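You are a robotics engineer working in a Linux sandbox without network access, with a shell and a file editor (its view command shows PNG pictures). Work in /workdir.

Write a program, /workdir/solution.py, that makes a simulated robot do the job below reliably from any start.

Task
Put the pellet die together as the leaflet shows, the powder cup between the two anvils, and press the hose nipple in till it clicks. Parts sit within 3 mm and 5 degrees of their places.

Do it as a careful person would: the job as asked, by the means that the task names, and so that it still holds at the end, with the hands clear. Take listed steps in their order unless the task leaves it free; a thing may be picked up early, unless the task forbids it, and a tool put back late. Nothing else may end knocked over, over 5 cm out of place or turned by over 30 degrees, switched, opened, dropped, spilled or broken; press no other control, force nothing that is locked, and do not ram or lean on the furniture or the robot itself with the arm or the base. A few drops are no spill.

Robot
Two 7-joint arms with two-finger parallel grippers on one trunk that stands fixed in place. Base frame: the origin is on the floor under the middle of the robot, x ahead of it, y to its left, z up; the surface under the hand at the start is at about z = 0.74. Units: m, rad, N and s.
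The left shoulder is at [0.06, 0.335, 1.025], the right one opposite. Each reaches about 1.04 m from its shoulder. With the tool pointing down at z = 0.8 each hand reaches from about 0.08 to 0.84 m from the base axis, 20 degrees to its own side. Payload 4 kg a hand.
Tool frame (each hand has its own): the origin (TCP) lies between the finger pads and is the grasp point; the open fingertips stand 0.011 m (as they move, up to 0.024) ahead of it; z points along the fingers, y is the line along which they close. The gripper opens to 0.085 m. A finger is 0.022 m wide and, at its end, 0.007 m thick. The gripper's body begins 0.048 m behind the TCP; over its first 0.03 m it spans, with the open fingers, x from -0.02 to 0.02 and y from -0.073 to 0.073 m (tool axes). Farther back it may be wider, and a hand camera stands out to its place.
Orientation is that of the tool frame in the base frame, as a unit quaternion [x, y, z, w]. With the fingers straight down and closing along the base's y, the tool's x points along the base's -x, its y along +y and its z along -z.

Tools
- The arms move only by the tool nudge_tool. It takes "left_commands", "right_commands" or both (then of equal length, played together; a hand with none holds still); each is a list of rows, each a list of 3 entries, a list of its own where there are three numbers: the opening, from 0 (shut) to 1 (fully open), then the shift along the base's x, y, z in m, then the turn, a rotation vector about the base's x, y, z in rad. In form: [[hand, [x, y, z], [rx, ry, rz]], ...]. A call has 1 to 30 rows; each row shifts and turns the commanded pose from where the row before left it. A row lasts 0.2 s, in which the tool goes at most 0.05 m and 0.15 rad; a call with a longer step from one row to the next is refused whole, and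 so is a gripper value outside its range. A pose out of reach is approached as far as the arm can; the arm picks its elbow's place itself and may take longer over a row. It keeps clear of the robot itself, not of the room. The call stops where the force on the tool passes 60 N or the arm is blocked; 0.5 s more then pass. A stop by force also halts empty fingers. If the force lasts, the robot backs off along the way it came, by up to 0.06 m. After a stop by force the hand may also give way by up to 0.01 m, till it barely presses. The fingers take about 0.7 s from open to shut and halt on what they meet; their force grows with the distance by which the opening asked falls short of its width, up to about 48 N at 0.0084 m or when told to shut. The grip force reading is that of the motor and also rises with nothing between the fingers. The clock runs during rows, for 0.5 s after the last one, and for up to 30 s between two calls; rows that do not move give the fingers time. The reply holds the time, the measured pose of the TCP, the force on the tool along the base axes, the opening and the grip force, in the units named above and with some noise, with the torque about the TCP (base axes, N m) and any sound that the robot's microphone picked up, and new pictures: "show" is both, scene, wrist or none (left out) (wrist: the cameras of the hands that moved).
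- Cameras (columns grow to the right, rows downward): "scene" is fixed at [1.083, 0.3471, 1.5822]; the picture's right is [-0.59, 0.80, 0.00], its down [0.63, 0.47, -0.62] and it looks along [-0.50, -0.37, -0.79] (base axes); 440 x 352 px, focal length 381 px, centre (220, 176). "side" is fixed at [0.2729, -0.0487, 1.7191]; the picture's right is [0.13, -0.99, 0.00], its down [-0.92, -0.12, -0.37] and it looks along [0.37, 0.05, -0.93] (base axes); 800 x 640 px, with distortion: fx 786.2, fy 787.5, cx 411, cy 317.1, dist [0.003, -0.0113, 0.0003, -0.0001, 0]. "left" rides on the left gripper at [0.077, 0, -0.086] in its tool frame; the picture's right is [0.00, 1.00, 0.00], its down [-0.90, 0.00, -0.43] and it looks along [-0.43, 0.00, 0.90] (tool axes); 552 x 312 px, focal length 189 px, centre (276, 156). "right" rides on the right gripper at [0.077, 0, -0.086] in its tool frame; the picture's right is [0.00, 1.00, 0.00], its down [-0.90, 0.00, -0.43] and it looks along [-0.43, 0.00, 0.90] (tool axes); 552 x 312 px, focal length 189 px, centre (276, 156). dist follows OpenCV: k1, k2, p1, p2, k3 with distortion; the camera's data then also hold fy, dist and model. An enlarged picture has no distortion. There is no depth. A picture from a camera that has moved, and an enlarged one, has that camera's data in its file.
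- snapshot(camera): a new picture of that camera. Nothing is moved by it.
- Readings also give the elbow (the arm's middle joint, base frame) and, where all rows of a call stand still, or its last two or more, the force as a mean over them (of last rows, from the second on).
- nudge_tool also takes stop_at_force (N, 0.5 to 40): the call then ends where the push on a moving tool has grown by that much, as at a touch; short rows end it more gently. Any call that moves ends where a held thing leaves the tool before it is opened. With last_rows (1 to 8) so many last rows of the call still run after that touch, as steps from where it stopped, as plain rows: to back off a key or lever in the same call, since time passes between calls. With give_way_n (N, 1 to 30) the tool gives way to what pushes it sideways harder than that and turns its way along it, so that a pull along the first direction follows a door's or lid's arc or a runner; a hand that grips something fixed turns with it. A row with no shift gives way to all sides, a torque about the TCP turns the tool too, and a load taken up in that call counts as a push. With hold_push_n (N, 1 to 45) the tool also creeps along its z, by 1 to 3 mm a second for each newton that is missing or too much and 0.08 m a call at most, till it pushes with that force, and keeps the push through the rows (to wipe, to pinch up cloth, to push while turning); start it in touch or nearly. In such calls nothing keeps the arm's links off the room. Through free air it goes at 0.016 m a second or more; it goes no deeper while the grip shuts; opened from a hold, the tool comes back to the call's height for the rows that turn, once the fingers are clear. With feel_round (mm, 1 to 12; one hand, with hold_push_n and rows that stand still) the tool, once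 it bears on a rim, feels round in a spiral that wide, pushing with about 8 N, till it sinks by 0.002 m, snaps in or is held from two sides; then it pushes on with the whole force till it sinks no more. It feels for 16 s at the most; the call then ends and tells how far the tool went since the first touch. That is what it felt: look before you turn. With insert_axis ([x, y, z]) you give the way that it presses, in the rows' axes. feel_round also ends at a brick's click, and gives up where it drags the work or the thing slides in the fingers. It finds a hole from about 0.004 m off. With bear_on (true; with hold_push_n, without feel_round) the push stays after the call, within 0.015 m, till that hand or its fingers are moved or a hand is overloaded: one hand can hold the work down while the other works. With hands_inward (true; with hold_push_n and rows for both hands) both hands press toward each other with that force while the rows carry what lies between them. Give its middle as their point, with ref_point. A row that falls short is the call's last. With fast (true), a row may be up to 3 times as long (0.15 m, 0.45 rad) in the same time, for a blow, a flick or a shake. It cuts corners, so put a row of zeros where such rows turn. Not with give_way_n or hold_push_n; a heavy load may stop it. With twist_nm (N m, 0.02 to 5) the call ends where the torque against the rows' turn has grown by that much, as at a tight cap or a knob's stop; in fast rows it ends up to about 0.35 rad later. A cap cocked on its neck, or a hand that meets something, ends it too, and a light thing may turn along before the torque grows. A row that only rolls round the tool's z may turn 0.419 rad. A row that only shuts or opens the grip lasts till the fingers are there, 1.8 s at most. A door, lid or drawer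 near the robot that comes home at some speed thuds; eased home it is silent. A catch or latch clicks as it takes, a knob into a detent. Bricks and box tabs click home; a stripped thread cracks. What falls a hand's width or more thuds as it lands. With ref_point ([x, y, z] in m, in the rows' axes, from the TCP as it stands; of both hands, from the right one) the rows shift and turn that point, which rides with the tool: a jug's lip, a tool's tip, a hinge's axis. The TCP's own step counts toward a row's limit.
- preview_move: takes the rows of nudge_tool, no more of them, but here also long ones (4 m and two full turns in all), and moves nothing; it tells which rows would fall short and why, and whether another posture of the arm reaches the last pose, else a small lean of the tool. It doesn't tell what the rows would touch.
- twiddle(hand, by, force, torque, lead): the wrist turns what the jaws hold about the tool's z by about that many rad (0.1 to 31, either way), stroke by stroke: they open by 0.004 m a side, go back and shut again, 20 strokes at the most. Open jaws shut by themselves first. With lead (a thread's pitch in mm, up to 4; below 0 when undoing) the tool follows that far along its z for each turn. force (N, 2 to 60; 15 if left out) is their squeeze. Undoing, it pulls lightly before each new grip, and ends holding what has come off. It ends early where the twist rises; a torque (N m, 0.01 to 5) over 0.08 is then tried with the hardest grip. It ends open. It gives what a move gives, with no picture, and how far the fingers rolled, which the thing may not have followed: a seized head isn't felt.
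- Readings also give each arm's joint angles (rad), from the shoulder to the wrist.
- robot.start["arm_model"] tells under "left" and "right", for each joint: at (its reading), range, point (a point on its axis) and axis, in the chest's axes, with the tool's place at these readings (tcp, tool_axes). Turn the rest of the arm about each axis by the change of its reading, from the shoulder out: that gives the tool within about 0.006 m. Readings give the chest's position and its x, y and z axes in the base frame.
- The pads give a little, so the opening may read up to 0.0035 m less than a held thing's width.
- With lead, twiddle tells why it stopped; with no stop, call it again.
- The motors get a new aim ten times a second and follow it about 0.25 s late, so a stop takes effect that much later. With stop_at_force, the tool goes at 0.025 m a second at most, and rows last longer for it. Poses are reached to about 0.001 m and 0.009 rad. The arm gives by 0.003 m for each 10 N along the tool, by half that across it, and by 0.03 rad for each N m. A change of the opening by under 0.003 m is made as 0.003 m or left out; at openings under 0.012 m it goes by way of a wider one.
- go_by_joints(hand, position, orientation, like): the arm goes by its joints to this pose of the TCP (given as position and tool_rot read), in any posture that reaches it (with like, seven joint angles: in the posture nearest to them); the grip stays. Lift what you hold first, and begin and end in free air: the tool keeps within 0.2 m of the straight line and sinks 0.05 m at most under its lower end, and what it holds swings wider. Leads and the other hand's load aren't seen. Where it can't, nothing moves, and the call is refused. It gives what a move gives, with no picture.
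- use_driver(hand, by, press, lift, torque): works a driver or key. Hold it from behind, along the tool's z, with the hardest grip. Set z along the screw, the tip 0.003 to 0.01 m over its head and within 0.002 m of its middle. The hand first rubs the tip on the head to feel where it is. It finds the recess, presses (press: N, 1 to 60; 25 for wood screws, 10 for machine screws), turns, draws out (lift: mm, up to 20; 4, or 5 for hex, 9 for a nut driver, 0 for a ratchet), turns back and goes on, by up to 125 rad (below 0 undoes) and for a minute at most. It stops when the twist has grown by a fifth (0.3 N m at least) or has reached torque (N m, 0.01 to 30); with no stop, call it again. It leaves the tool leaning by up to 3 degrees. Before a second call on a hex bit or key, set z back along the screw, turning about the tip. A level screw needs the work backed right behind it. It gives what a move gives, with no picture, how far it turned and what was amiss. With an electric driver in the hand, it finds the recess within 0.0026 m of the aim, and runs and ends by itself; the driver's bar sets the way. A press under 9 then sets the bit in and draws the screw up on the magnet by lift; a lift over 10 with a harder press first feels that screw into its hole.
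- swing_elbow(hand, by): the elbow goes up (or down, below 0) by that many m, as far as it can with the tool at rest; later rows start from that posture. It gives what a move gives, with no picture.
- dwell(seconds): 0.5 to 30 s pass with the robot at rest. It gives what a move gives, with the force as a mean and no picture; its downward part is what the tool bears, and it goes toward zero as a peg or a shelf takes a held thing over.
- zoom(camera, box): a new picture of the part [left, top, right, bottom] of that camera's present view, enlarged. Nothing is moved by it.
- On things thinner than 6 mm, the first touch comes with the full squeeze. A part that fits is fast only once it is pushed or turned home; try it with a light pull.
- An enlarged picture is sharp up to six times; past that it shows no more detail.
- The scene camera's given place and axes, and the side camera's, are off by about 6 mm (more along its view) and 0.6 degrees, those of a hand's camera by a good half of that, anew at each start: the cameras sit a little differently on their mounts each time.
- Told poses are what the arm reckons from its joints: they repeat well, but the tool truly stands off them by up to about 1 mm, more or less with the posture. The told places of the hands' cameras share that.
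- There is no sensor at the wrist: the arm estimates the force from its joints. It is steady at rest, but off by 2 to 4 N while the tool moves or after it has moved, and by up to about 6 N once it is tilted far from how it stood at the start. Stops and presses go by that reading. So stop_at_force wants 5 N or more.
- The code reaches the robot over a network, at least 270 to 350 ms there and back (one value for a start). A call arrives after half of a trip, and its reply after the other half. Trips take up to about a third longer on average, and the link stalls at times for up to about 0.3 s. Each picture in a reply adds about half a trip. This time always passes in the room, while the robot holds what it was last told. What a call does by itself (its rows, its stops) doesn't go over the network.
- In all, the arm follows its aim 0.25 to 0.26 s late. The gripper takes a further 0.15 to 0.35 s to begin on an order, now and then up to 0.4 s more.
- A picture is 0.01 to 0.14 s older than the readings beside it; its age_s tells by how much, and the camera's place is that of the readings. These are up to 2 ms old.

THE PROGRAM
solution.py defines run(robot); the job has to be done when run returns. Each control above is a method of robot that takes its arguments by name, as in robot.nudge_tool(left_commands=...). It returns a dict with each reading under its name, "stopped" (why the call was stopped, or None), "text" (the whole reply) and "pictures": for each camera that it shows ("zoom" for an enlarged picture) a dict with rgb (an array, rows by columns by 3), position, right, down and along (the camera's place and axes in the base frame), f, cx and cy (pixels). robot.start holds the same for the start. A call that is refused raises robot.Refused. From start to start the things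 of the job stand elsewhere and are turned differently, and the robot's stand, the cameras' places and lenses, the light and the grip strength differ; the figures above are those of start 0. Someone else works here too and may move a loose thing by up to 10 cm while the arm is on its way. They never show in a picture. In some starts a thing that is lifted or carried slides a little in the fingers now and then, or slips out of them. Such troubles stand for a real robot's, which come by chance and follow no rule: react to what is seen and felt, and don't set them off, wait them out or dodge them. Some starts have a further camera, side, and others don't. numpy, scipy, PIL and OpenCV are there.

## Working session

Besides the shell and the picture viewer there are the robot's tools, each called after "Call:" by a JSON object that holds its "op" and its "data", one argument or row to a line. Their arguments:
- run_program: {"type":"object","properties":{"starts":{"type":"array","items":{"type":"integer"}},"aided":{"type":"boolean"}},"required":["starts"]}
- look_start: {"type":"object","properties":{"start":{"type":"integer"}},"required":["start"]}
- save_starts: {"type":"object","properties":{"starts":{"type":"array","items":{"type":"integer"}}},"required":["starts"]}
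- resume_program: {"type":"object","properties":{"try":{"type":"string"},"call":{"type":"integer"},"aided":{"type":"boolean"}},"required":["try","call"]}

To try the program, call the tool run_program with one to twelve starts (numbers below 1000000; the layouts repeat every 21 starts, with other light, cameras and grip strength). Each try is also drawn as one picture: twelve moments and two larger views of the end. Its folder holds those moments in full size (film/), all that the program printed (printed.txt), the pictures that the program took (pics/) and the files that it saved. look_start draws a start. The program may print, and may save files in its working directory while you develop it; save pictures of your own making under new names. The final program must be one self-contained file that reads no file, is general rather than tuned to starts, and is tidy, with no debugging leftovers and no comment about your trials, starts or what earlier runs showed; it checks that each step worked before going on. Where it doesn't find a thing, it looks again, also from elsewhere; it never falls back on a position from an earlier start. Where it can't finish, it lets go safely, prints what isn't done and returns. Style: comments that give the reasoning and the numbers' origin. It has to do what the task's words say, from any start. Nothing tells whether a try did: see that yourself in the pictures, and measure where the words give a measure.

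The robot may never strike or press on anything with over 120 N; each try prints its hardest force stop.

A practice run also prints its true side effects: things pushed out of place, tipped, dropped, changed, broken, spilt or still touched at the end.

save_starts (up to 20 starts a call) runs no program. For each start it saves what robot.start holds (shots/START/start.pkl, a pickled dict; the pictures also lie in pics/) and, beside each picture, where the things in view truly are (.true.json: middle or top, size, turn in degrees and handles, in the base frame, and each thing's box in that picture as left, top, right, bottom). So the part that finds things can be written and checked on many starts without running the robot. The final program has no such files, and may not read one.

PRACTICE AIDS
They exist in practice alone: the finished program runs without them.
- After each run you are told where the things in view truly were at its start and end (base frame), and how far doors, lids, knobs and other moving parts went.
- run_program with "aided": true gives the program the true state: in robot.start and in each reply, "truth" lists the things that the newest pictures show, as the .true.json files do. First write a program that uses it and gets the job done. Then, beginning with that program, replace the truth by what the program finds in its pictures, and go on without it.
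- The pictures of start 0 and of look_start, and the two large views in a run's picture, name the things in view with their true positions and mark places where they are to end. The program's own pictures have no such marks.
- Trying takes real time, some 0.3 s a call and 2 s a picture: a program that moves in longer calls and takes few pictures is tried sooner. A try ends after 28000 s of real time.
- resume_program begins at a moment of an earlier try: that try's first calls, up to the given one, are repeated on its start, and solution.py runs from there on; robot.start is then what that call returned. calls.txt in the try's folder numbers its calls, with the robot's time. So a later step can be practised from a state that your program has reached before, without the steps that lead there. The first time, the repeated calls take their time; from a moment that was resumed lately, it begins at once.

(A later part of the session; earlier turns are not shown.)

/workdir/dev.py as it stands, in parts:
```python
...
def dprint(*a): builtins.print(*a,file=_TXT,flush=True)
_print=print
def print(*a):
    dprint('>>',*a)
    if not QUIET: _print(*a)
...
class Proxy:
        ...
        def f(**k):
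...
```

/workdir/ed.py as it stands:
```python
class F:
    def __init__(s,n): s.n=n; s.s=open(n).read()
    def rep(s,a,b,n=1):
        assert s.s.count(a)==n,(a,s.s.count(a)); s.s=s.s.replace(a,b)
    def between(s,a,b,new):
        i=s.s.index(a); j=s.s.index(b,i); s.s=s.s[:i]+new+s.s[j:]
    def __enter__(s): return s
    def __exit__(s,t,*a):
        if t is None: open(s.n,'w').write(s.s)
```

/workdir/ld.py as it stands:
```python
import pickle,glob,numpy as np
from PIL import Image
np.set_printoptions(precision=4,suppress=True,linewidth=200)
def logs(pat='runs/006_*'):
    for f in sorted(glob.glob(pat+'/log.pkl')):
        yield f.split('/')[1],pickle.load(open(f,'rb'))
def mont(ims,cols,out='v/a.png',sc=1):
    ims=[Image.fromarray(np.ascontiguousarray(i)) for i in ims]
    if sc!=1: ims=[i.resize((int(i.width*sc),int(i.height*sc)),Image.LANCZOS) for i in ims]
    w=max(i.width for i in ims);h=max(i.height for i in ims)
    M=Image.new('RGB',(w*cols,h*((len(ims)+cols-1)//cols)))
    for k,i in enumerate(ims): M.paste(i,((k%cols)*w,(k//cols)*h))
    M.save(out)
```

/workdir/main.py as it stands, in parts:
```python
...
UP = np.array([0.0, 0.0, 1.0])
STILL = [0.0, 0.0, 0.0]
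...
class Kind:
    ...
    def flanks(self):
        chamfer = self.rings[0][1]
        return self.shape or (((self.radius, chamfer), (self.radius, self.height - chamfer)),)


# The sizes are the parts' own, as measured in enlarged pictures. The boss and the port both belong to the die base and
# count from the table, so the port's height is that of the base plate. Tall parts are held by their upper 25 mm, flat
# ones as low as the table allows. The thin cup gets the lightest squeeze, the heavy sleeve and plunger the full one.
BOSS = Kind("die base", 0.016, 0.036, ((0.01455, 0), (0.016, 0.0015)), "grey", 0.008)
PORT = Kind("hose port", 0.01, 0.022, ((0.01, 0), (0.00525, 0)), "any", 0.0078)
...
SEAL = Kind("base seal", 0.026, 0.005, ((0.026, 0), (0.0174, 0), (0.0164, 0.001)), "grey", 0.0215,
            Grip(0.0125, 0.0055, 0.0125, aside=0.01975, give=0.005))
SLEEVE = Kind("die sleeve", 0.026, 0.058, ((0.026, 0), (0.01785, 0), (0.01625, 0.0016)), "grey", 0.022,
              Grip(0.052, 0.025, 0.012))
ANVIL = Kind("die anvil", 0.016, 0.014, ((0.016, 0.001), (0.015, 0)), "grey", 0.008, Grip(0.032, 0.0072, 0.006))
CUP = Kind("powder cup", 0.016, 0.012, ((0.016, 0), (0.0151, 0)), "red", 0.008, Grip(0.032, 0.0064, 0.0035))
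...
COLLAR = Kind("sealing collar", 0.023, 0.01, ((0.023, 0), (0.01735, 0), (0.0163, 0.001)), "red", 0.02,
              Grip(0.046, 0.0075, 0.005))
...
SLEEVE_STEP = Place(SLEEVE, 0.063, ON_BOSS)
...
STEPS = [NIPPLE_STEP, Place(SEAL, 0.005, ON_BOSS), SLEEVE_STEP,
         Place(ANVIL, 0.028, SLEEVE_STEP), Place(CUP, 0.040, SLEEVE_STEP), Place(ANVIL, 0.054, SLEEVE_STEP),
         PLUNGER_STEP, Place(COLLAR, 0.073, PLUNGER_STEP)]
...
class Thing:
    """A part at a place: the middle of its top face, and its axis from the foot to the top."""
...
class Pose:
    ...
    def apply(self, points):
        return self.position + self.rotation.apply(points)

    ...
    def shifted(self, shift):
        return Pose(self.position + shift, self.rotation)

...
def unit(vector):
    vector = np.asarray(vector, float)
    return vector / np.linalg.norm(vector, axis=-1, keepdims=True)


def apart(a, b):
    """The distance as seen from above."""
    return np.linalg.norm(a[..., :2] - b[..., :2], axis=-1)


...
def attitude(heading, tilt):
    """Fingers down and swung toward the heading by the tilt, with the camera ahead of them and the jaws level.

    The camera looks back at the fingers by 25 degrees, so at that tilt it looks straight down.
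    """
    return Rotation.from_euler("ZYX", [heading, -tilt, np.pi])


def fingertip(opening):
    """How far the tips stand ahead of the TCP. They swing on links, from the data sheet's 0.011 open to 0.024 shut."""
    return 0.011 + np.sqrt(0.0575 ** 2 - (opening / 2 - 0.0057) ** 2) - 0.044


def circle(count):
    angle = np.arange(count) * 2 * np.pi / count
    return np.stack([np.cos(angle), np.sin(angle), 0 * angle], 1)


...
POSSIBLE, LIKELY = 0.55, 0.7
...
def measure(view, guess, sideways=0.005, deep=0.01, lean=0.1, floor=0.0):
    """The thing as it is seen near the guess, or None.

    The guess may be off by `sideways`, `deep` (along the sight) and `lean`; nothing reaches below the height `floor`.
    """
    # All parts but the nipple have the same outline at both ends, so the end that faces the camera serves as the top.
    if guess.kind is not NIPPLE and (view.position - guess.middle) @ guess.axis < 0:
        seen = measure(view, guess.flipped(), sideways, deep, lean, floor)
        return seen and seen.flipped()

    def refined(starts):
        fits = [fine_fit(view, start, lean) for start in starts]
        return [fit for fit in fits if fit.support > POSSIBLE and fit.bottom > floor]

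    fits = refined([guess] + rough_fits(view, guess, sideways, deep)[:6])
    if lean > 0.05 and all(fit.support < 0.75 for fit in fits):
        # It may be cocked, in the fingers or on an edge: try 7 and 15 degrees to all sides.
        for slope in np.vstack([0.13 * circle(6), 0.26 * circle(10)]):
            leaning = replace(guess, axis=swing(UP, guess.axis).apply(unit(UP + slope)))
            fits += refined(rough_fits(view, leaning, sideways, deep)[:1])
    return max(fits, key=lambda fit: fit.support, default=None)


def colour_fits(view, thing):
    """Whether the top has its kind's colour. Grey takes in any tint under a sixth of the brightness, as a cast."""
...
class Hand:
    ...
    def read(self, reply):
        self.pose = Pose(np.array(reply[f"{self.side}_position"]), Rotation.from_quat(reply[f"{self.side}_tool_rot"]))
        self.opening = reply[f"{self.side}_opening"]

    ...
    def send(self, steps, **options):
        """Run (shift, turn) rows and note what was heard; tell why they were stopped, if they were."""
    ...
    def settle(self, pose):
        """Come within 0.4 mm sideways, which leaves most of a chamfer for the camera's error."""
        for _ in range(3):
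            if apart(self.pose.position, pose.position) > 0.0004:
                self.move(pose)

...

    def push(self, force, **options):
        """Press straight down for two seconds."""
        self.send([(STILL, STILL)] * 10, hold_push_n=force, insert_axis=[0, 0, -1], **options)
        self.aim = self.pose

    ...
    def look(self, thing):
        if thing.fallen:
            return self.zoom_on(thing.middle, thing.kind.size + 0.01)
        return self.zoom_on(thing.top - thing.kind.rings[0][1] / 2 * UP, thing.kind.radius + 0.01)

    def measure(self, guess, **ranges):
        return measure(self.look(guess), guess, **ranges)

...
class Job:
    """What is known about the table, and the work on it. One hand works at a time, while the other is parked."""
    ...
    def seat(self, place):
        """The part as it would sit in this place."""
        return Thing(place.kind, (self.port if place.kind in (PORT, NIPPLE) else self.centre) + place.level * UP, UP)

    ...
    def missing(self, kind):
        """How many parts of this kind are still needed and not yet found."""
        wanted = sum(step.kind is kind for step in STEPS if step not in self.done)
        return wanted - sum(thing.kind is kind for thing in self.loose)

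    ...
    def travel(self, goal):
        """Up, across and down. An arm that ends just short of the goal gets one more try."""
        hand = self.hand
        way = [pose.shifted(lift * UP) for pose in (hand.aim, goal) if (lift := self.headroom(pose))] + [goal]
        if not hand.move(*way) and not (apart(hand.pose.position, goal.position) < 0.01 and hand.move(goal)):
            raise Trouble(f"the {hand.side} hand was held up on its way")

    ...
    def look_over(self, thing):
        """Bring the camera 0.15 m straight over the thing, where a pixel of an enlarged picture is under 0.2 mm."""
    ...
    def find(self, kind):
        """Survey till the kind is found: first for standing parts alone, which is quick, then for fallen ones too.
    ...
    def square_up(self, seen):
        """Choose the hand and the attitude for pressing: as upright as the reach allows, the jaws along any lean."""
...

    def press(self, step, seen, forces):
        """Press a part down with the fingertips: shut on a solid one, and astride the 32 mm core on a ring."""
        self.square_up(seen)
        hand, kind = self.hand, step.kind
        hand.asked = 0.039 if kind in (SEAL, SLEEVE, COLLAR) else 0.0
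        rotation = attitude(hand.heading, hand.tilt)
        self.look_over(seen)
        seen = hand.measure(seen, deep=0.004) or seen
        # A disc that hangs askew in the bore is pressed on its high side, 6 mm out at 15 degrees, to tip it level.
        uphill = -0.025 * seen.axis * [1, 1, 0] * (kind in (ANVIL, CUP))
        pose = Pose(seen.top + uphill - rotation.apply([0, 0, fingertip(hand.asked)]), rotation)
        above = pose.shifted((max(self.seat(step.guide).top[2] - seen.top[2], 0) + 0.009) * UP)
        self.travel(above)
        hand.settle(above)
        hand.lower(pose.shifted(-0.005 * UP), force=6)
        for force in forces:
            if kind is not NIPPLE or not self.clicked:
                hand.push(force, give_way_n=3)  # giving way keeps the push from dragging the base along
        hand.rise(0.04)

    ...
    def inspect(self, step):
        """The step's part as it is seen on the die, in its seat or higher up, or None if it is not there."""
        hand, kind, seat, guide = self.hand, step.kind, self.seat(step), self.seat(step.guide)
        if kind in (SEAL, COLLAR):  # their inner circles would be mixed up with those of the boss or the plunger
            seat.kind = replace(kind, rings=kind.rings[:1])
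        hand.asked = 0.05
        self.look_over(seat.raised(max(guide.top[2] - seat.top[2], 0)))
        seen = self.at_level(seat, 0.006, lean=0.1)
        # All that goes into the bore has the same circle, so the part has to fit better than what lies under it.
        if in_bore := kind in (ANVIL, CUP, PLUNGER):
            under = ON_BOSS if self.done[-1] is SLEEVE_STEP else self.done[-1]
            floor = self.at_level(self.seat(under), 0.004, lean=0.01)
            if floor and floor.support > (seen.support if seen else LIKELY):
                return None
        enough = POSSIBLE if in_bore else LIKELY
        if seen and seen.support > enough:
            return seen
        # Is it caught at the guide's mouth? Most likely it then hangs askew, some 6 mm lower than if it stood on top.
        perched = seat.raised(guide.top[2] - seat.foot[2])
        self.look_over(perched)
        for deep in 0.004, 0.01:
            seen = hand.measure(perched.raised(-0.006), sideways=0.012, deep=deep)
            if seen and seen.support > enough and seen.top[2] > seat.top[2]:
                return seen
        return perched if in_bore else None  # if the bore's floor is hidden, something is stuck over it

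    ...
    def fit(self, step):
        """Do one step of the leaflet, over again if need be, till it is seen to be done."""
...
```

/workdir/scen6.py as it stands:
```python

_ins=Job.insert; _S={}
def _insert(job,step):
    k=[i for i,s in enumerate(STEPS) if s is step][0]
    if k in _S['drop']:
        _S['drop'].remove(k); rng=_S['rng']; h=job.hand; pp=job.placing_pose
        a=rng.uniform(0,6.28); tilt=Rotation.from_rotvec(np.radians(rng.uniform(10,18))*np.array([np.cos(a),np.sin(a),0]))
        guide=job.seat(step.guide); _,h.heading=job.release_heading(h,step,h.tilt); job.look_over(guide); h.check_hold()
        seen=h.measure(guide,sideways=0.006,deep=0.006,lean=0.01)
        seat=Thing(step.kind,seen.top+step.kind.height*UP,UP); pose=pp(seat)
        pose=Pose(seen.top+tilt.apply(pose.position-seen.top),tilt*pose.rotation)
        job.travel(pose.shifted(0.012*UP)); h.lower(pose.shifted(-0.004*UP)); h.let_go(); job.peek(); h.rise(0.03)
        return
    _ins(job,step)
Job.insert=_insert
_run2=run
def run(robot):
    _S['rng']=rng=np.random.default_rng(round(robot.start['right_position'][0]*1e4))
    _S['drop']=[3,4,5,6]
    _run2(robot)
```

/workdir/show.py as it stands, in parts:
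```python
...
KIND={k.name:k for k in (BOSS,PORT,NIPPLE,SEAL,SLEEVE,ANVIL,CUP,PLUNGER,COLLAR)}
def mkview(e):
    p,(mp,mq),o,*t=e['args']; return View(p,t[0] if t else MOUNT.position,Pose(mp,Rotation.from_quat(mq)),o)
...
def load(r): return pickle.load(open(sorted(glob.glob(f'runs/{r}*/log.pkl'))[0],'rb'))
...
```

```bash
cd /workdir && python - <<'E'
from ed import F
with F('main.py') as f:
    f.rep('''        return self.shape or (((self.radius, chamfer), (self.radius, self.height - chamfer)),)
''','''        return self.shape or (((self.radius, chamfer), (self.radius, self.height - chamfer)),)

    @property
    def rim(self):
        """The part by its outer circle alone, with its colour taken a few pixels inside that."""
        return replace(self, rings=self.rings[:1], face=self.radius - 0.0008)
''')
    f.rep('''        return [fit for fit in fits if fit.support > POSSIBLE and fit.bottom > floor]
''','''        # A lone circle could as well be a larger one farther off, as the sleeve's rim has the outline of a collar 12 mm
        # over its seat. So there the colour has to be right too.
        return [fit for fit in fits if fit.support > POSSIBLE and fit.bottom > floor
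                and (len(fit.kind.rings) > 1 or colour_fits(view, fit))]
''')
    f.rep('''        # It may be cocked, in the fingers or on an edge: try 7 and 15 degrees to all sides.
        for slope in np.vstack([0.13 * circle(6), 0.26 * circle(10)]):
''','''        # It may be cocked, in the fingers or on an edge: try 7, 15 and, if that may be, 23 degrees to all sides.
        for slope in np.vstack([0.13 * circle(6), 0.26 * circle(10), 0.42 * circle(12)][:3 if lean > 0.25 else 2]):
''')
    f.between('''    def press(self, step, seen, forces):''','''        self.travel(above)
        hand.settle(above)''','''    def press_point(self, guess):
        """The middle of the part's top or, to tip level a disc that hangs askew in the sleeve, 7 mm up its slope.

        From above, a lean looks like its mirror image. But the top then also juts 1 to 3 mm toward the low side.
        """
        view = self.hand.look(guess)
        seen = measure(view, guess, deep=0.004)
        if seen and seen.kind in (ANVIL, CUP):
            mouth = measure(view, replace(self.seat(SLEEVE_STEP), kind=SLEEVE.rim), lean=0.01)
            if mouth and seen.top[2] > mouth.top[2] and apart(seen.top, mouth.top) > 0.0007:
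                return seen.top + 0.007 * unit((mouth.top - seen.top) * [1, 1, 0])
        return (seen or guess).top

    def press(self, step, seen, forces):
        """Press a part down with the fingertips: shut on a solid one, and astride the 32 mm core on a ring."""
        self.square_up(seen)
        hand, kind = self.hand, step.kind
        hand.asked = 0.039 if kind in (SEAL, SLEEVE, COLLAR) else 0.0
        rotation = attitude(hand.heading, hand.tilt)
        self.look_over(seen)
        point = self.press_point(seen)
        pose = Pose(point - rotation.apply([0, 0, fingertip(hand.asked)]), rotation)
        above = pose.shifted((max(self.seat(step.guide).top[2] - point[2], 0) + 0.009) * UP)
''')
    f.rep('''            seat.kind = replace(kind, rings=kind.rings[:1])
''','''            seat.kind = kind.rim
''')
    f.rep('''sideways=0.012, deep=deep)
''','''sideways=0.012, deep=deep, lean=0.3)
''')
E
awk 'length>120' main.py; diff main_v9.py main.py | head -80
cat > rechk.py <<'E'
# re-measure logged inspections with the present code
from show import *
from multiprocessing import Pool
def one(f):
    out=[]
    for e in pickle.load(open(f,'rb')):
        if e.get('tag')=='meas' and e.get('who') in('inspect','press') and 'rings' in e and 'guess' in e:
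            k=KIND[e['kind']]; kw=dict(e['k']); perch=kw.get('sideways')==0.012
            if len(e['rings'])==1: k=k.rim
            elif not perch: continue
            if perch: kw['lean']=0.3
            if f.startswith('runs/038_start123') and e['call']>275: continue
            r=measure(mkview(e),Thing(k,*e['guess']),**kw)
            old=Thing(k,*e['res']) if e['ok'] else None
            tr=[t for t in (e['truth'] or []) if k.name in t['name']]
            def d(th):
                if not th: return None
                t=min(tr,key=lambda t:np.linalg.norm(np.array(t['centre'])-th.middle),default=None)
                return (round(float(th.support),2),round(float(th.lean)),t and round(float(np.linalg.norm(np.array(t['centre'])-th.middle))*1e3,1),t and t['tilt'])
            out.append((f[5:17],e['call'],e['who'],k.name,perch,d(old),d(r)))
    return out
if __name__=='__main__':
    fs=sorted(glob.glob('runs/03*/log.pkl'))
    with Pool(2) as p: R=sum(p.map(one,fs,1),[])
    print(len(fs),len(R))
    for r in R:
        a,b=r[-2:]
        if (a is None)!=(b is None) or a and a[2] is not None and (abs(a[2]-b[2])>1.2 or abs(a[1]-b[1])>5 or (a[0]>0.7)!=(b[0]>0.7)): print(*r)
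E
OMP_NUM_THREADS=1 timeout 570 python rechk.py
```

```text
64a65,69
>     @property
>     def rim(self):
>         """The part by its outer circle alone, with its colour taken a few pixels inside that."""
>         return replace(self, rings=self.rings[:1], face=self.radius - 0.0008)
> 
490c495,498
<         return [fit for fit in fits if fit.support > POSSIBLE and fit.bottom > floor]
---
>         # A lone circle could as well be a larger one farther off, as the sleeve's rim has the outline of a collar 12 mm
>         # over its seat. So there the colour has to be right too.
>         return [fit for fit in fits if fit.support > POSSIBLE and fit.bottom > floor
>                 and (len(fit.kind.rings) > 1 or colour_fits(view, fit))]
494,495c502,503
<         # It may be cocked, in the fingers or on an edge: try 7 and 15 degrees to all sides.
<         for slope in np.vstack([0.13 * circle(6), 0.26 * circle(10)]):
---
>         # It may be cocked, in the fingers or on an edge: try 7, 15 and, if that may be, 23 degrees to all sides.
>         for slope in np.vstack([0.13 * circle(6), 0.26 * circle(10), 0.42 * circle(12)][:3 if lean > 0.25 else 2]):
1260a1269,1281
>     def press_point(self, guess):
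>         """The middle of the part's top or, to tip level a disc that hangs askew in the sleeve, 7 mm up its slope.
> 
>         From above, a lean looks like its mirror image. But the top then also juts 1 to 3 mm toward the low side.
>         """
>         view = self.hand.look(guess)
>         seen = measure(view, guess, deep=0.004)
>         if seen and seen.kind in (ANVIL, CUP):
>             mouth = measure(view, replace(self.seat(SLEEVE_STEP), kind=SLEEVE.rim), lean=0.01)
>             if mouth and seen.top[2] > mouth.top[2] and apart(seen.top, mouth.top) > 0.0007:
>                 return seen.top + 0.007 * unit((mouth.top - seen.top) * [1, 1, 0])
>         return (seen or guess).top
> 
1268,1272c1289,1291
<         seen = hand.measure(seen, deep=0.004) or seen
<         # A disc that hangs askew in the bore is pressed on its high side, 6 mm out at 15 degrees, to tip it level.
<         uphill = -0.025 * seen.axis * [1, 1, 0] * (kind in (ANVIL, CUP))
<         pose = Pose(seen.top + uphill - rotation.apply([0, 0, fingertip(hand.asked)]), rotation)
<         above = pose.shifted((max(self.seat(step.guide).top[2] - seen.top[2], 0) + 0.009) * UP)
---
>         point = self.press_point(seen)
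>         pose = Pose(point - rotation.apply([0, 0, fingertip(hand.asked)]), rotation)
>         above = pose.shifted((max(self.seat(step.guide).top[2] - point[2], 0) + 0.009) * UP)
1292c1311
<             seat.kind = replace(kind, rings=kind.rings[:1])
---
>             seat.kind = kind.rim
1309c1328
<             seen = hand.measure(perched.raised(-0.006), sideways=0.012, deep=deep)
---
>             seen = hand.measure(perched.raised(-0.006), sideways=0.012, deep=deep, lean=0.3)
47 360
033_start100 214 inspect sealing collar False (1.0, 0, 395.1, 0) None
033_start104 302 inspect die anvil True (0.55, 5, 8.7, 14) None
033_start104 456 inspect die anvil True (0.68, 8, 1.4, 14) (0.76, 13, 1.3, 14)
033_start104 752 inspect die anvil True (0.66, 7, 1.5, 14) (0.79, 13, 1.5, 14)
033_start104 906 inspect die anvil True (0.68, 8, 1.4, 14) (0.77, 13, 1.3, 14)
033_start104 1214 inspect die anvil True (0.67, 12, 8.2, 14) (0.78, 13, 1.5, 14)
033_start106 265 inspect sealing collar False (1.0, 0, 463.7, 0) None
033_start106 267 inspect sealing collar True (1.0, 3, 463.8, 0) None
033_start106 270 press sealing collar False (1.0, 1, 463.5, 0) None
033_start106 279 inspect sealing collar False (1.0, 0, 463.4, 0) None
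033_start106 296 inspect sealing collar False (1.0, 0, 461.5, 0) None
033_start106 298 inspect sealing collar True (0.99, 5, 461.9, 0) None
033_start106 301 press sealing collar False (1.0, 2, 461.9, 0) None
033_start106 309 inspect sealing collar False (1.0, 0, 462.0, 0) None
033_start106 326 inspect sealing collar False (1.0, 0, 268.7, 0) None
033_start106 328 inspect sealing collar True (1.0, 4, 269.0, 0) None
033_start106 331 press sealing collar False (1.0, 3, 268.3, 0) None
033_start106 340 inspect sealing collar False (1.0, 0, 268.9, 0) None
034_start101 142 inspect die anvil True (0.7, 5, 8.9, 19) (0.71, 5, 8.8, 19)
034_start104 168 inspect die anvil True (0.66, 7, 9.3, 17) (0.85, 17, 0.6, 17)
034_start104 214 inspect die anvil True (0.64, 6, 9.2, 15) (0.85, 14, 0.7, 15)
034_start104 360 inspect die anvil True (0.7, 10, 1.8, 12) (0.71, 10, 1.8, 12)
038_start123 233 inspect sealing collar False (1.0, 0, 443.0, 0) None
038_start123 236 inspect sealing collar True (1.0, 3, 443.1, 0) None
038_start123 238 press sealing collar False (1.0, 3, 442.7, 0) None
038_start123 246 inspect sealing collar False (1.0, 1, 443.1, 0) None
038_start123 249 inspect sealing collar True (1.0, 4, 443.5, 0) None
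038_start123 251 press sealing collar False (1.0, 2, 442.8, 0) None
038_start123 260 inspect sealing collar False (1.0, 1, 442.9, 0) None
038_start123 263 inspect sealing collar True (1.0, 4, 443.2, 0) None
038_start123 265 inspect sealing collar False (1.0, 0, 442.9, 0) None
038_start123 268 inspect sealing collar True (1.0, 3, 443.4, 0) None
038_start123 270 press sealing collar False (1.0, 3, 442.6, 0) None
```

```bash
cd /workdir && cp main.py main_v10.py && cat > scen7.py <<'E'

_pick=Job.pick; _A=set()
def _pk(job,step):
    k=[i for i,s in enumerate(STEPS) if s is step][0]
    if k not in _A:
        _A.add(k)
        if job.missing(step.kind): job.find(step.kind)
        n=_N[0]; r=job.inspect(step); dprint('ABSENT',step.kind.name,r)
        if r: _print('FALSE PRESENT',step.kind.name,r.top)
    _pick(job,step)
Job.pick=_pk
E
sed 's/\[3,4,5,6\]/[3,4,5,7]/; s/uniform(10,18)/uniform(12,24)/' scen6.py > scen6b.py; cat main.py dev.py scen6b.py scen7.py > solution.py; python -c "import ast;ast.parse(open('solution.py').read())"
```

```text
(no output)
```

Call:
{"op": "run_program", "data": {
  "starts": [123,124,97,101,106,117],
  "aided": true
}}

```text
start 123: the program ran to its end; ended at 491 s after 297 calls; force stops 0; side effects: none; picture: runs/039_start123/film.png
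truly, at the start (base frame, m): die base middle [0.683, 0.065, 0.758], turned -100.0 degrees; base seal middle [0.641, 0.3, 0.756], turned -91.0 degrees; die sleeve middle [0.681, 0.204, 0.769], turned -89.0 degrees; sealing collar middle [0.725, 0.493, 0.745], turned -60.0 degrees; die anvil middle [0.655, -0.108, 0.753], turned -90.0 degrees; die anvil middle [0.715, -0.185, 0.753], turned -90.0 degrees; garnet powder cup middle [0.636, -0.197, 0.752], turned 77.0 degrees; die plunger middle [0.856, -0.239, 0.765], turned -36.0 degrees; hose nipple middle [0.715, -0.11, 0.77], turned -90.0 degrees; sleeve board middle [0.694, 0.331, 0.747], turned -91.0 degrees; anvil board middle [0.71, -0.15, 0.75], turned -90.0 degrees
truly, at the end (base frame, m): die base middle [0.683, 0.065, 0.758], turned -100.0 degrees; base seal middle [0.683, 0.064, 0.764], turned -126.0 degrees; die sleeve middle [0.684, 0.065, 0.796], turned -102.0 degrees; sealing collar middle [0.684, 0.065, 0.83], turned -97.0 degrees; die anvil middle [0.684, 0.065, 0.783], turned -78.0 degrees; die anvil middle [0.684, 0.065, 0.809], turned -123.0 degrees; garnet powder cup middle [0.684, 0.064, 0.796], turned 95.0 degrees; die plunger middle [0.684, 0.065, 0.841], turned -10.0 degrees; hose nipple middle [0.675, 0.015, 0.773], turned -79.0 degrees; sleeve board middle [0.692, 0.328, 0.747], turned -91.0 degrees; anvil board middle [0.71, -0.15, 0.75], turned -90.0 degrees
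Trying again: the die sleeve is no longer where it was.
  lies [('sleeve', [0.627, 0.184, 0.769], 0)]
Trying again: the die sleeve has slipped out of the fingers.
  lies [('sleeve', [0.625, 0.184, 0.769], 0)]
Trying again: the die anvil has slipped out of the fingers.
  lies [('anvil', [0.684, 0.065, 0.783], 0), ('anvil', [0.66, -0.016, 0.747], 0)]

start 124: the program ran to its end; ended at 577 s after 367 calls; force stops 0; side effects: none; picture: runs/039_start124/film.png
truly, at the start (base frame, m): die base middle [0.686, -0.006, 0.758], turned -97.0 degrees; base seal middle [0.656, 0.221, 0.756], turned -72.0 degrees; die sleeve middle [0.554, 0.025, 0.769], turned -112.0 degrees; sealing collar middle [0.705, 0.122, 0.745], turned 89.0 degrees; die anvil middle [0.616, -0.208, 0.753], turned 53.0 degrees; die anvil middle [0.696, -0.287, 0.753], turned -81.0 degrees; garnet powder cup middle [0.631, -0.285, 0.752], turned 41.0 degrees; die plunger middle [0.78, -0.009, 0.765], turned 158.0 degrees; hose nipple middle [0.685, -0.213, 0.77], turned -81.0 degrees; sleeve board middle [0.695, 0.267, 0.747], turned -72.0 degrees; anvil board middle [0.686, -0.253, 0.75], turned -81.0 degrees
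truly, at the end (base frame, m): die base middle [0.686, -0.006, 0.758], turned -97.0 degrees; base seal middle [0.686, -0.006, 0.764], turned -103.0 degrees; die sleeve middle [0.686, -0.006, 0.796], turned -108.0 degrees; sealing collar middle [0.686, -0.005, 0.83], turned 78.0 degrees; die anvil middle [0.686, -0.006, 0.809], turned 66.0 degrees; die anvil middle [0.686, -0.006, 0.783], turned -59.0 degrees; garnet powder cup middle [0.686, -0.006, 0.796], turned 66.0 degrees; die plunger middle [0.686, -0.005, 0.841], turned 148.0 degrees; hose nipple middle [0.68, -0.056, 0.773], turned -68.0 degrees; sleeve board middle [0.694, 0.267, 0.747], turned -72.0 degrees; anvil board middle [0.686, -0.253, 0.75], turned -81.0 degrees
Trying again: the die anvil does not go home.
Trying again: the die anvil does not go home.
Trying again: the die plunger is no longer where it was.
  lies [('plunger', [0.759, 0.082, 0.765], 0)]

start 97: the program ran to its end; ended at 654 s after 387 calls; force stops 0; side effects: none; picture: runs/039_start97/film.png
truly, at the start (base frame, m): die base middle [0.663, 0.069, 0.758], turned -97.0 degrees; base seal middle [0.642, 0.319, 0.756], turned -86.0 degrees; die sleeve middle [0.784, 0.153, 0.769], turned -110.0 degrees; sealing collar middle [0.684, 0.218, 0.745], turned 48.0 degrees; die anvil middle [0.669, -0.097, 0.753], turned 14.0 degrees; die anvil middle [0.715, -0.185, 0.753], turned -90.0 degrees; garnet powder cup middle [0.648, -0.185, 0.752], turned -90.0 degrees; die plunger middle [0.61, -0.036, 0.765], turned -1.0 degrees; hose nipple middle [0.715, -0.11, 0.77], turned -90.0 degrees; anvil board middle [0.71, -0.15, 0.75], turned -90.0 degrees; sleeve board middle [0.692, 0.354, 0.747], turned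 -86.0 degrees
truly, at the end (base frame, m): die base middle [0.663, 0.069, 0.758], turned -97.0 degrees; base seal middle [0.663, 0.069, 0.764], turned -97.0 degrees; die sleeve middle [0.663, 0.069, 0.796], turned -75.0 degrees; sealing collar middle [0.663, 0.068, 0.83], turned 37.0 degrees; die anvil middle [0.663, 0.069, 0.783], turned 33.0 degrees; die anvil middle [0.663, 0.068, 0.809], turned 122.0 degrees; garnet powder cup middle [0.663, 0.069, 0.796], turned -74.0 degrees; die plunger middle [0.663, 0.069, 0.841], turned 5.0 degrees; hose nipple middle [0.657, 0.02, 0.773], turned -78.0 degrees; sleeve board middle [0.691, 0.353, 0.747], turned -86.0 degrees; anvil board middle [0.71, -0.15, 0.75], turned -90.0 degrees
Trying again: the base seal has slipped out of the fingers.
  lies [('seal', [0.633, 0.318, 0.756], 0)]
Trying again: the die sleeve is no longer where it was.
  lies [('sleeve', [0.794, 0.234, 0.769], 0)]
Trying again: the die sleeve has slipped out of the fingers.
  lies [('sleeve', [0.815, 0.176, 0.766], 90)]
Trying again: the die sleeve is no longer where it was.
Trying again: the die anvil has slipped out of the fingers.
  lies [('anvil', [0.663, 0.069, 0.783], 0), ('anvil', [0.717, -0.252, 0.747], 180)]

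start 101: the program ran to its end; ended at 450 s after 299 calls; force stops 0; side effects: none; picture: runs/039_start101/film.png
truly, at the start (base frame, m): die base middle [0.684, 0.068, 0.758], turned -92.0 degrees; base seal middle [0.653, 0.325, 0.756], turned -71.0 degrees; die sleeve middle [0.549, 0.187, 0.769], turned -159.0 degrees; sealing collar middle [0.692, 0.194, 0.745], turned -95.0 degrees; die anvil middle [0.655, -0.108, 0.753], turned -90.0 degrees; die anvil middle [0.715, -0.185, 0.753], turned -90.0 degrees; garnet powder cup middle [0.648, -0.185, 0.752], turned -90.0 degrees; die plunger middle [0.796, -0.008, 0.765], turned -123.0 degrees; hose nipple middle [0.715, -0.11, 0.77], turned -90.0 degrees; anvil board middle [0.71, -0.15, 0.75], turned -90.0 degrees; sleeve board middle [0.692, 0.373, 0.747], turned -71.0 degrees
truly, at the end (base frame, m): die base middle [0.684, 0.068, 0.758], turned -92.0 degrees; base seal middle [0.684, 0.067, 0.764], turned -101.0 degrees; die sleeve middle [0.684, 0.068, 0.796], turned -165.0 degrees; sealing collar middle [0.684, 0.068, 0.83], turned -107.0 degrees; die anvil middle [0.684, 0.068, 0.783], turned -76.0 degrees; die anvil middle [0.685, 0.068, 0.809], turned -73.0 degrees; garnet powder cup middle [0.684, 0.068, 0.796], turned -74.0 degrees; die plunger middle [0.684, 0.068, 0.841], turned -126.0 degrees; hose nipple middle [0.682, 0.018, 0.773], turned -79.0 degrees; sleeve board middle [0.691, 0.372, 0.747], turned -71.0 degrees; anvil board middle [0.71, -0.15, 0.75], turned -90.0 degrees
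Trying again: the die plunger is no longer where it was.
  lies [('plunger', [0.817, 0.07, 0.765], 0)]

start 106: the program ran to its end; ended at 813 s after 454 calls; force stops 0; side effects: none; picture: runs/039_start106/film.png
truly, at the start (base frame, m): die base middle [0.71, -0.08, 0.758], turned -101.0 degrees; base seal middle [0.7, 0.171, 0.756], turned -77.0 degrees; die sleeve middle [0.827, 0.033, 0.769], turned -129.0 degrees; sealing collar middle [0.771, 0.322, 0.745], turned -11.0 degrees; die anvil middle [0.684, -0.262, 0.753], turned -87.0 degrees; die anvil middle [0.748, -0.336, 0.753], turned -87.0 degrees; garnet powder cup middle [0.681, -0.34, 0.752], turned -87.0 degrees; die plunger middle [0.831, -0.132, 0.765], turned -79.0 degrees; hose nipple middle [0.744, -0.261, 0.77], turned -87.0 degrees; anvil board middle [0.741, -0.301, 0.75], turned -87.0 degrees; sleeve board middle [0.744, 0.214, 0.747], turned -77.0 degrees
truly, at the end (base frame, m): die base middle [0.71, -0.08, 0.758], turned -101.0 degrees; base seal middle [0.711, -0.08, 0.764], turned -107.0 degrees; die sleeve middle [0.711, -0.08, 0.796], turned -135.0 degrees; sealing collar middle [0.712, -0.079, 0.83], turned -42.0 degrees; die anvil middle [0.71, -0.08, 0.783], turned -70.0 degrees; die anvil middle [0.711, -0.08, 0.809], turned -69.0 degrees; garnet powder cup middle [0.711, -0.079, 0.796], turned -68.0 degrees; die plunger middle [0.711, -0.08, 0.841], turned -72.0 degrees; hose nipple middle [0.701, -0.129, 0.773], turned 141.0 degrees; anvil board middle [0.741, -0.301, 0.75], turned -87.0 degrees; sleeve board middle [0.743, 0.213, 0.747], turned -78.0 degrees
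Trying again: the hose nipple has slipped out of the fingers.
  lies [('nipple', [0.752, -0.305, 0.754], 90)]
Trying again: the hose nipple has slipped out of the fingers.
  lies [('nipple', [0.542, -0.091, 0.748], 90)]
Trying again: the hose nipple has slipped out of the fingers.
  lies [('nipple', [0.458, -0.009, 0.748], 90)]
Trying again: the left hand was held up on its way.

start 117: the program ran to its end; ended at 704 s after 406 calls; force stops 0; side effects: none; picture: runs/039_start117/film.png
truly, at the start (base frame, m): die base middle [0.686, 0.066, 0.758], turned -98.0 degrees; base seal middle [0.661, 0.314, 0.756], turned -100.0 degrees; die sleeve middle [0.557, 0.181, 0.769], turned 107.0 degrees; sealing collar middle [0.75, 0.372, 0.751], turned 30.0 degrees; die anvil middle [0.647, -0.1, 0.753], turned -70.0 degrees; die anvil middle [0.699, -0.189, 0.753], turned -90.0 degrees; garnet powder cup middle [0.649, -0.183, 0.752], turned 83.0 degrees; die plunger middle [0.892, -0.19, 0.765], turned 107.0 degrees; hose nipple middle [0.699, -0.114, 0.77], turned -90.0 degrees; sleeve board middle [0.718, 0.336, 0.747], turned -100.0 degrees; anvil board middle [0.694, -0.154, 0.75], turned -90.0 degrees
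truly, at the end (base frame, m): die base middle [0.686, 0.066, 0.758], turned -98.0 degrees; base seal middle [0.687, 0.066, 0.764], turned -131.0 degrees; die sleeve middle [0.686, 0.066, 0.796], turned 101.0 degrees; sealing collar middle [0.686, 0.066, 0.83], turned 63.0 degrees; die anvil middle [0.686, 0.066, 0.809], turned -61.0 degrees; die anvil middle [0.686, 0.066, 0.783], turned -82.0 degrees; garnet powder cup middle [0.686, 0.066, 0.796], turned 107.0 degrees; die plunger middle [0.686, 0.066, 0.841], turned 130.0 degrees; hose nipple middle [0.679, 0.016, 0.773], turned -76.0 degrees; sleeve board middle [0.718, 0.335, 0.747], turned -100.0 degrees; anvil board middle [0.694, -0.154, 0.75], turned -90.0 degrees
Trying again: the right hand was held up on its way.
  lies [('collar', [0.688, 0.063, 0.865], 28)]
Trying again: the sealing collar is no longer where it was.
  lies [('collar', [0.688, 0.063, 0.865], 28)]
Trying again: the sealing collar is no longer where it was.
  lies [('collar', [0.765, -0.027, 0.769], 53)]
```

```bash
cd /workdir && cp main.py solution.py && ./lg 039_start124 | grep -E "MEAS (inspect|press_point) (anvil|sleeve) ok|SQUARE|>>|hold_push_n': (8|15) " | sed -n 1,60p | cut -c1-190
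```

```text
SQUARE right [24.  0.]
SQUARE right [78.  0.]
#98 t160.8 r n10 ask39.0 {'hold_push_n': 15 'give_way_n': 3} [0.6853 -0.0052 0.7915] F [-0.7 -0.5 10.8] o 0.039 g 1.3 
#128 MEAS inspect sleeve ok sup 0.98 top [ 0.6858 -0.0046  0.8244] d [0.  0.5 0.1] lean 0.3 err [-0.1  1.3 -0.6] tt 0
#130 MEAS inspect anvil ok sup 0.61 top [ 0.6855 -0.0048  0.7876] d [-0.3  0.3 -1.7] lean 5.2 err [ 70.1 203.   27.6] tt 0
#152 MEAS inspect anvil ok sup 0.70 top [ 0.6868 -0.0035  0.8317] d [ 1.   1.5 -0.5] lean 14.4 err [ 0.2 -0.1 -1. ] tt 15
SQUARE right [-22.   4.]
#154 MEAS press_point anvil ok sup 0.59 top [ 0.6869 -0.0035  0.8317] d [ 0.1 -0.  -0.1] lean 13.9 err [ 0.2 -0.1 -1.1] tt 15
#154 MEAS press_point sleeve ok sup 1.00 top [ 0.686  -0.0057  0.8244] d [ 0.2 -0.6  0.2] lean 0.0 err [ 0.   0.3 -0.6] tt 0
#159 t266.7 r n10 ask0.0 {'hold_push_n': 8 'give_way_n': 3} [0.6824 -0.0091 0.8593] F [-1.7 -2.0 8.2] o 0.0 g 36.5 
#166 MEAS inspect anvil ok sup 0.58 top [ 0.687  -0.0034  0.8331] d [1.2 1.7 0.8] lean 9.5 err [0.7 0.5 0.2] tt 15
SQUARE right [-12.   4.]
#168 MEAS press_point anvil ok sup 0.58 top [ 0.687  -0.0035  0.8318] d [-0.  -0.1 -1.3] lean 13.5 err [ 0.2  0.1 -1.1] tt 15
#168 MEAS press_point sleeve ok sup 1.00 top [ 0.686  -0.0056  0.8247] d [ 0.2 -0.5  0.4] lean 0.0 err [ 0.   0.4 -0.3] tt 0
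#174 t290.1 r n10 ask0.0 {'hold_push_n': 15 'give_way_n': 3} [0.6829 -0.0096 0.8594] F [-1.0 -2.7 15.1] o 0.0 g 36.7 
#182 MEAS inspect anvil ok sup 0.68 top [ 0.6864 -0.0054  0.8423] d [ 0.5 -0.3 10.1] lean 6.9 err [-0.2 -1.   9.4] tt 15
>> Trying again: the die anvil does not go home.
#187 MEAS inspect anvil ok sup 0.56 top [ 0.6871 -0.0036  0.8332] d [1.3 1.4 0.9] lean 8.4 err [0.5 0.6 0.2] tt 15
SQUARE right [-32.   4.]
#189 MEAS press_point anvil ok sup 0.60 top [ 0.6869 -0.0037  0.8317] d [-0.2 -0.1 -1.5] lean 12.8 err [ 0.2 -0.1 -1.1] tt 15
#189 MEAS press_point sleeve ok sup 1.00 top [ 0.686  -0.0058  0.8247] d [ 0.2 -0.8  0.4] lean 0.0 err [-0.   0.2 -0.3] tt 0
#194 t322.9 r n10 ask0.0 {'hold_push_n': 8 'give_way_n': 3} [0.6826 -0.0084 0.8586] F [-2.8 -1.4 7.8] o 0.0 g 38.2 
#201 MEAS inspect anvil ok sup 0.59 top [ 0.6871 -0.0033  0.8334] d [1.3 1.8 1.2] lean 12.1 err [0.9 0.3 0.6] tt 16
SQUARE right [-12.   4.]
#203 MEAS press_point anvil ok sup 0.63 top [ 0.6868 -0.0034  0.8317] d [-0.3 -0.1 -1.8] lean 14.2 err [ 0.2 -0.  -1.1] tt 16
#203 MEAS press_point sleeve ok sup 1.00 top [ 0.686  -0.0056  0.8247] d [ 0.2 -0.6  0.4] lean 0.0 err [ 0.   0.3 -0.3] tt 0
#209 t345.3 r n10 ask0.0 {'hold_push_n': 15 'give_way_n': 3} [0.6834 -0.0095 0.8594] F [-2.2 -1.3 14.7] o 0.0 g 34.0 
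#216 MEAS inspect anvil ok sup 0.68 top [ 0.6867 -0.0035  0.8317] d [ 0.9  1.6 -0.5] lean 13.5 err [ 0.2 -0.1 -1.1] tt 15
>> Trying again: the die anvil does not go home.
#221 MEAS inspect anvil ok sup 0.71 top [ 0.6869 -0.0035  0.8319] d [ 1.1  1.5 -0.4] lean 13.7 err [ 0.5 -0.1 -0.9] tt 15
SQUARE right [-12.   4.]
#223 MEAS press_point anvil ok sup 0.63 top [ 0.687  -0.0037  0.8318] d [ 0.  -0.1 -0.1] lean 13.5 err [ 0.5 -0.2 -1. ] tt 15
#223 MEAS press_point sleeve ok sup 1.00 top [ 0.6863 -0.0059  0.8246] d [ 0.5 -0.8  0.3] lean 0.0 err [ 0.3  0.1 -0.4] tt 0
#227 t371.9 r n10 ask0.0 {'hold_push_n': 8 'give_way_n': 3} [0.6845 -0.0078 0.8278] F [0.8 3.3 -0.8] o 0.0 g 37.7 
#230 MEAS inspect anvil ok sup 1.00 top [ 0.6858 -0.0057  0.7897] d [ 0.  -0.7  0.4] lean 3.5 err [-0.2 -0.2 -0.3] tt 0
#234 MEAS inspect anvil ok sup 0.98 top [ 0.6857 -0.0058  0.7895] d [-0.1 -0.7  0.2] lean 0.2 err [-0.3  0.2 -0.5] tt 0
SQUARE right [-32.   2.]
#257 MEAS press_point sleeve ok sup 1.00 top [ 0.6857 -0.0061  0.8246] d [-0.1 -1.   0.4] lean 0.0 err [-0.3 -0.  -0.4] tt 0
#260 t420.6 r n10 ask0.0 {'hold_push_n': 8 'give_way_n': 3} [0.6872 -0.003 0.8371] F [-0.8 -3.3 1.6] o 0.0 g 34.5 
#266 MEAS inspect anvil ok sup 0.94 top [ 0.6862 -0.0058  0.8032] d [  0.4  -0.7 -12.1] lean 2.2 err [-0.   0.3 13.2] tt 0
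#287 MEAS inspect anvil ok sup 0.89 top [ 0.6873 -0.0072  0.8321] d [ 1.5 -2.2 -0.2] lean 13.3 err [ 0.2 -0.  -0.7] tt 13
SQUARE right [48.  2.]
#289 MEAS press_point anvil ok sup 0.91 top [ 0.6874 -0.0075  0.8322] d [ 0.1 -0.3  0.1] lean 13.1 err [ 0.3 -0.3 -0.7] tt 13
#289 MEAS press_point sleeve ok sup 1.00 top [ 0.686  -0.0059  0.8246] d [ 0.1 -0.9  0.4] lean 0.0 err [-0.   0.1 -0.4] tt 0
#292 t465.6 r n10 ask0.0 {'hold_push_n': 8 'give_way_n': 3} [0.6828 -0.0036 0.8393] F [-1.6 -1.8 8.1] o 0.0 g 37.2 
#296 MEAS inspect anvil ok sup 0.86 top [ 0.6863 -0.0056  0.8156] d [ 0.5 -0.6  0.4] lean 2.9 err [ 0.2 -1.  -0.4] tt 0
#300 MEAS inspect anvil ok sup 0.87 top [ 0.6864 -0.0057  0.8156] d [ 0.6 -0.6  0.3] lean 0.2 err [ 0.4 -0.7 -0.4] tt 0
>> Trying again: the die plunger is no longer where it was.
#307 MEAS inspect anvil ok sup 0.86 top [ 0.6863 -0.0057  0.8153] d [ 0.4 -0.7  0.1] lean 0.2 err [ 0.2 -0.8 -0.7] tt 0
>>   lies [('plunger' [0.759 0.082 0.765] 0)]
SQUARE right [18.  4.]
#362 t567.6 r n10 ask39.0 {'hold_push_n': 8 'give_way_n': 3} [0.6846 -0.0064 0.857] F [-3.4 -0.8 7.4] o 0.0397 g 1.1 
```

```bash
cd /workdir && for r in 106 117; do ./lg 039_start$r | grep -B7 -A5 "held up" | cut -c1-230; echo; done; for r in 123 97 101 106 117; do echo $r; ./lg 039_start$r | grep -E "MEAS press_point (anvil|cup|collar)" | cut -c1-150; done
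```

```text
#437 t782.7 l n1 ask41.0  [0.772 0.3198 0.7701] F [-2.4 -1.4 4.9] o 0.0452 g 27.2 
#438 t784.3 l n3 ask41.0  [0.7711 0.3215 0.7881] F [0.3 -1.6 -1.5] o 0.0452 g 26.6 
#439 MEAS check_hold collar ok sup 0.89 top [0.7716 0.3218 0.7679] d [ 0.7 -2.8 -0. ] lean 0.8 err [-0.4 -0.1 -0.1] tt 1
#440 t789.4 l n18 ask41.0  [0.6731 -0.0508 0.9135] F [0.2 -0.7 -0.1] o 0.0452 g 26.6 
#441 MEAS check_hold collar ok sup 0.91 top [ 0.6726 -0.0512  0.893 ] d [-0. -0. -0.] lean 0.5 err [-0.3  0.8 -0. ] tt 0
#442 MEAS _insert plunger ok sup 0.99 top [ 0.7112 -0.0789  0.8655] d [ 0.   0.4 -1.1] lean 0.2 err [ 0.2  1.2 -0.5] tt 0
#443 t793.0 l n3 ask41.0  [0.7006 -0.0697 0.9129] F [-2.0 -1.0 -1.3] o 0.0452 g 26.4 left hand out of reach approached as far as the arm can: row 2 (row 2: joint 4 at its end (1 is at the shoulder); short by 0.02 m and 0.087 rad)
>> Trying again: the left hand was held up on its way.
#444 t795.0 l n2 ask41.0  [0.6729 -0.0494 0.915] F [0.7 -0.1 -1.5] o 0.0452 g 25.9 
#445 MEAS check_hold collar ok sup 0.91 top [ 0.673  -0.0496  0.8946] d [-0.   0.  -0.1] lean 0.8 err [ 0.   0.5 -0.4] tt 1
#446 MEAS insert plunger ok sup 0.99 top [ 0.7111 -0.0788  0.8654] d [-0.   0.4 -1.1] lean 0.2 err [ 0.2  1.2 -0.6] tt 0
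#447 t797.6 l n3 ask41.0  [0.7113 -0.0791 0.9002] F [-0.7 0.4 -0.7] o 0.0452 g 25.9 
#448 MEAS check_hold collar ok sup 0.93 top [ 0.7111 -0.0792  0.8794] d [-0.  0.  0.] lean 0.4 err [ 0.1 -0.2 -0.6] tt 0

#134 t225.1 r n1 ask26.0  [0.6973 -0.1899 0.7781] F [0.9 -1.9 -1.2] o 0.032 g 34.0 
#135 t226.6 r n3 ask26.0  [0.6974 -0.1891 0.8008] F [0.6 -1.7 -3.9] o 0.032 g 34.2 
#136 MEAS check_hold anvil ok sup 0.93 top [ 0.6983 -0.1888  0.782 ] d [ 0.9 -0.6  0. ] lean 0.3 err [-0.7  0.2  0. ] tt 0
#137 t230.3 r n11 ask26.0  [0.6416 0.0392 0.873] F [0.4 -0.4 -2.5] o 0.032 g 33.8 
#138 MEAS check_hold anvil ok sup 0.95 top [0.6427 0.0398 0.8541] d [-0.  -0.  -0.1] lean 0.5 err [-1.3 -0.2 -0.9] tt 0
#139 MEAS _insert sleeve ok sup 0.97 top [0.6856 0.0655 0.8246] d [-1.2  0.3 -0.8] lean 0.1 err [-0.4 -0.5 -0.4] tt 0
#140 t233.8 r n4 ask26.0  [0.6788 0.0655 0.8739] F [0.1 -0.8 -2.2] o 0.032 g 33.8 right hand out of reach approached as far as the arm can: row 3 (row 3: the arm is stretched; short by 0.013 m and 0.07 rad)
>> Trying again: the right hand was held up on its way.
#141 t236.7 r n3 ask26.0  [0.6421 0.0389 0.8742] F [0.7 -0.3 -3.1] o 0.032 g 34.1 
#142 MEAS check_hold anvil ok sup 0.98 top [0.6427 0.0398 0.8554] d [0.  0.  0.1] lean 0.4 err [-1.3 -0.1 -0.6] tt 0
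#143 MEAS insert sleeve ok sup 0.95 top [0.6856 0.0656 0.8249] d [-1.2  0.3 -0.5] lean 0.1 err [-0.4 -0.4 -0.1] tt 0
#144 t239.2 r n3 ask26.0  [0.6843 0.0649 0.8614] F [0.7 -1.0 -2.1] o 0.032 g 33.9 
#145 MEAS check_hold anvil ok sup 0.94 top [0.6849 0.0661 0.8431] d [-0.  -0.  -0.1] lean 0.2 err [-1.1  0.1 -0.9] tt 1

123
#290 MEAS press_point collar ok sup 0.96 top [0.6804 0.0635 0.8703] d [ 0.1 -0.2  0.3] lean 19.4 err [-0.1  0.2  0.6] tt 19
97
101
#149 MEAS press_point anvil ok sup 0.66 top [0.6831 0.0693 0.8417] d [2.3 0.4 5.6] lean 4.7 err [-0.4  1.2  8.7] tt 20
#164 MEAS press_point anvil ok sup 0.77 top [0.681  0.0699 0.8314] d [0.  0.2 0. ] lean 19.2 err [-0.8  1.2 -1.2] tt 20
#220 MEAS press_point anvil ok sup 0.88 top [0.6815 0.068  0.8316] d [-0.3  1.3  0.4] lean 12.9 err [-1.1  0.7 -1.2] tt 13
#288 MEAS press_point collar ok sup 0.84 top [0.6844 0.0715 0.8689] d [0.  0.3 0.1] lean 18.9 err [-1.2  1.  -0.9] tt 19
106
#374 MEAS press_point cup ok sup 0.99 top [ 0.7102 -0.0799  0.8315] d [-0.2  0.5 -0.2] lean 13.5 err [-0.7 -1.   0.6] tt 14
117
#199 MEAS press_point anvil ok sup 0.91 top [0.6849 0.0646 0.8332] d [-0.2  0.3  0.3] lean 12.7 err [ 0.  -0.4  0.4] tt 13
#368 MEAS press_point collar ok sup 0.99 top [0.6877 0.0632 0.8698] d [0.4 0.7 0.9] lean 25.5 err [ 0.7 -1.7  0.2] tt 28
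```

```bash
cd /workdir && python - <<'E'
from ed import F
with F('main.py') as f:
    f.rep('''    def push(self, force, **options):
        """Press straight down for two seconds."""
        self.send([(STILL, STILL)] * 10, hold_push_n=force, insert_axis=[0, 0, -1], **options)
''','''    def push(self, force, stroke=STILL, **options):
        """Press straight down for two seconds, shifting by the stroke meanwhile."""
        self.send([(np.divide(stroke, 10), STILL)] * 10, hold_push_n=force, insert_axis=[0, 0, -1], **options)
''')
    f.between('''    def press_point(self, guess):''','''    def press(self, step, seen, forces):''','''    def press_point(self, guess):
        """The middle of the part's top and, if it is a disc that hangs askew in the sleeve, the way to its high side.

        From above, a lean looks like its mirror image. But the top then also juts 1 to 3 mm toward the low side.
        """
        view = self.hand.look(guess)
        seen = measure(view, guess, deep=0.004)
        if seen and seen.kind in (ANVIL, CUP):
            mouth = measure(view, replace(self.seat(SLEEVE_STEP), kind=SLEEVE.rim), lean=0.01)
            if mouth and seen.top[2] > mouth.top[2] and apart(seen.top, mouth.top) > 0.0007:
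                return seen.top, unit((mouth.top - seen.top) * [1, 1, 0])
        return (seen or guess).top, np.zeros(3)

''')
    f.rep('''        point = self.press_point(seen)
        pose = Pose(point - rotation''','''        # A disc that hangs askew wedges under a straight push. So its high side is pressed, and stroked outward.
        point, uphill = self.press_point(seen)
        pose = Pose(point + 0.005 * uphill - rotation''')
    f.rep('''hand.push(force, give_way_n=3)  # giving way keeps the push from dragging the base along''',
          '''hand.push(force, 0.004 * uphill, give_way_n=3)  # giving way keeps the push from dragging the base''')
E
awk 'length>120' main.py; sed 's/\[3,4,5,6\]/[3,4,5]; del STEPS[6:]/; s/uniform(10,18)/uniform(13,21)/' scen6.py > scen6c.py; tail -6 scen6c.py; cat main.py dev.py scen6c.py > solution.py; python -c "import ast;ast.parse(open('solution.py').read())"
```

```text
Job.insert=_insert
_run2=run
def run(robot):
    _S['rng']=rng=np.random.default_rng(round(robot.start['right_position'][0]*1e4))
    _S['drop']=[3,4,5]; del STEPS[6:]
    _run2(robot)
```

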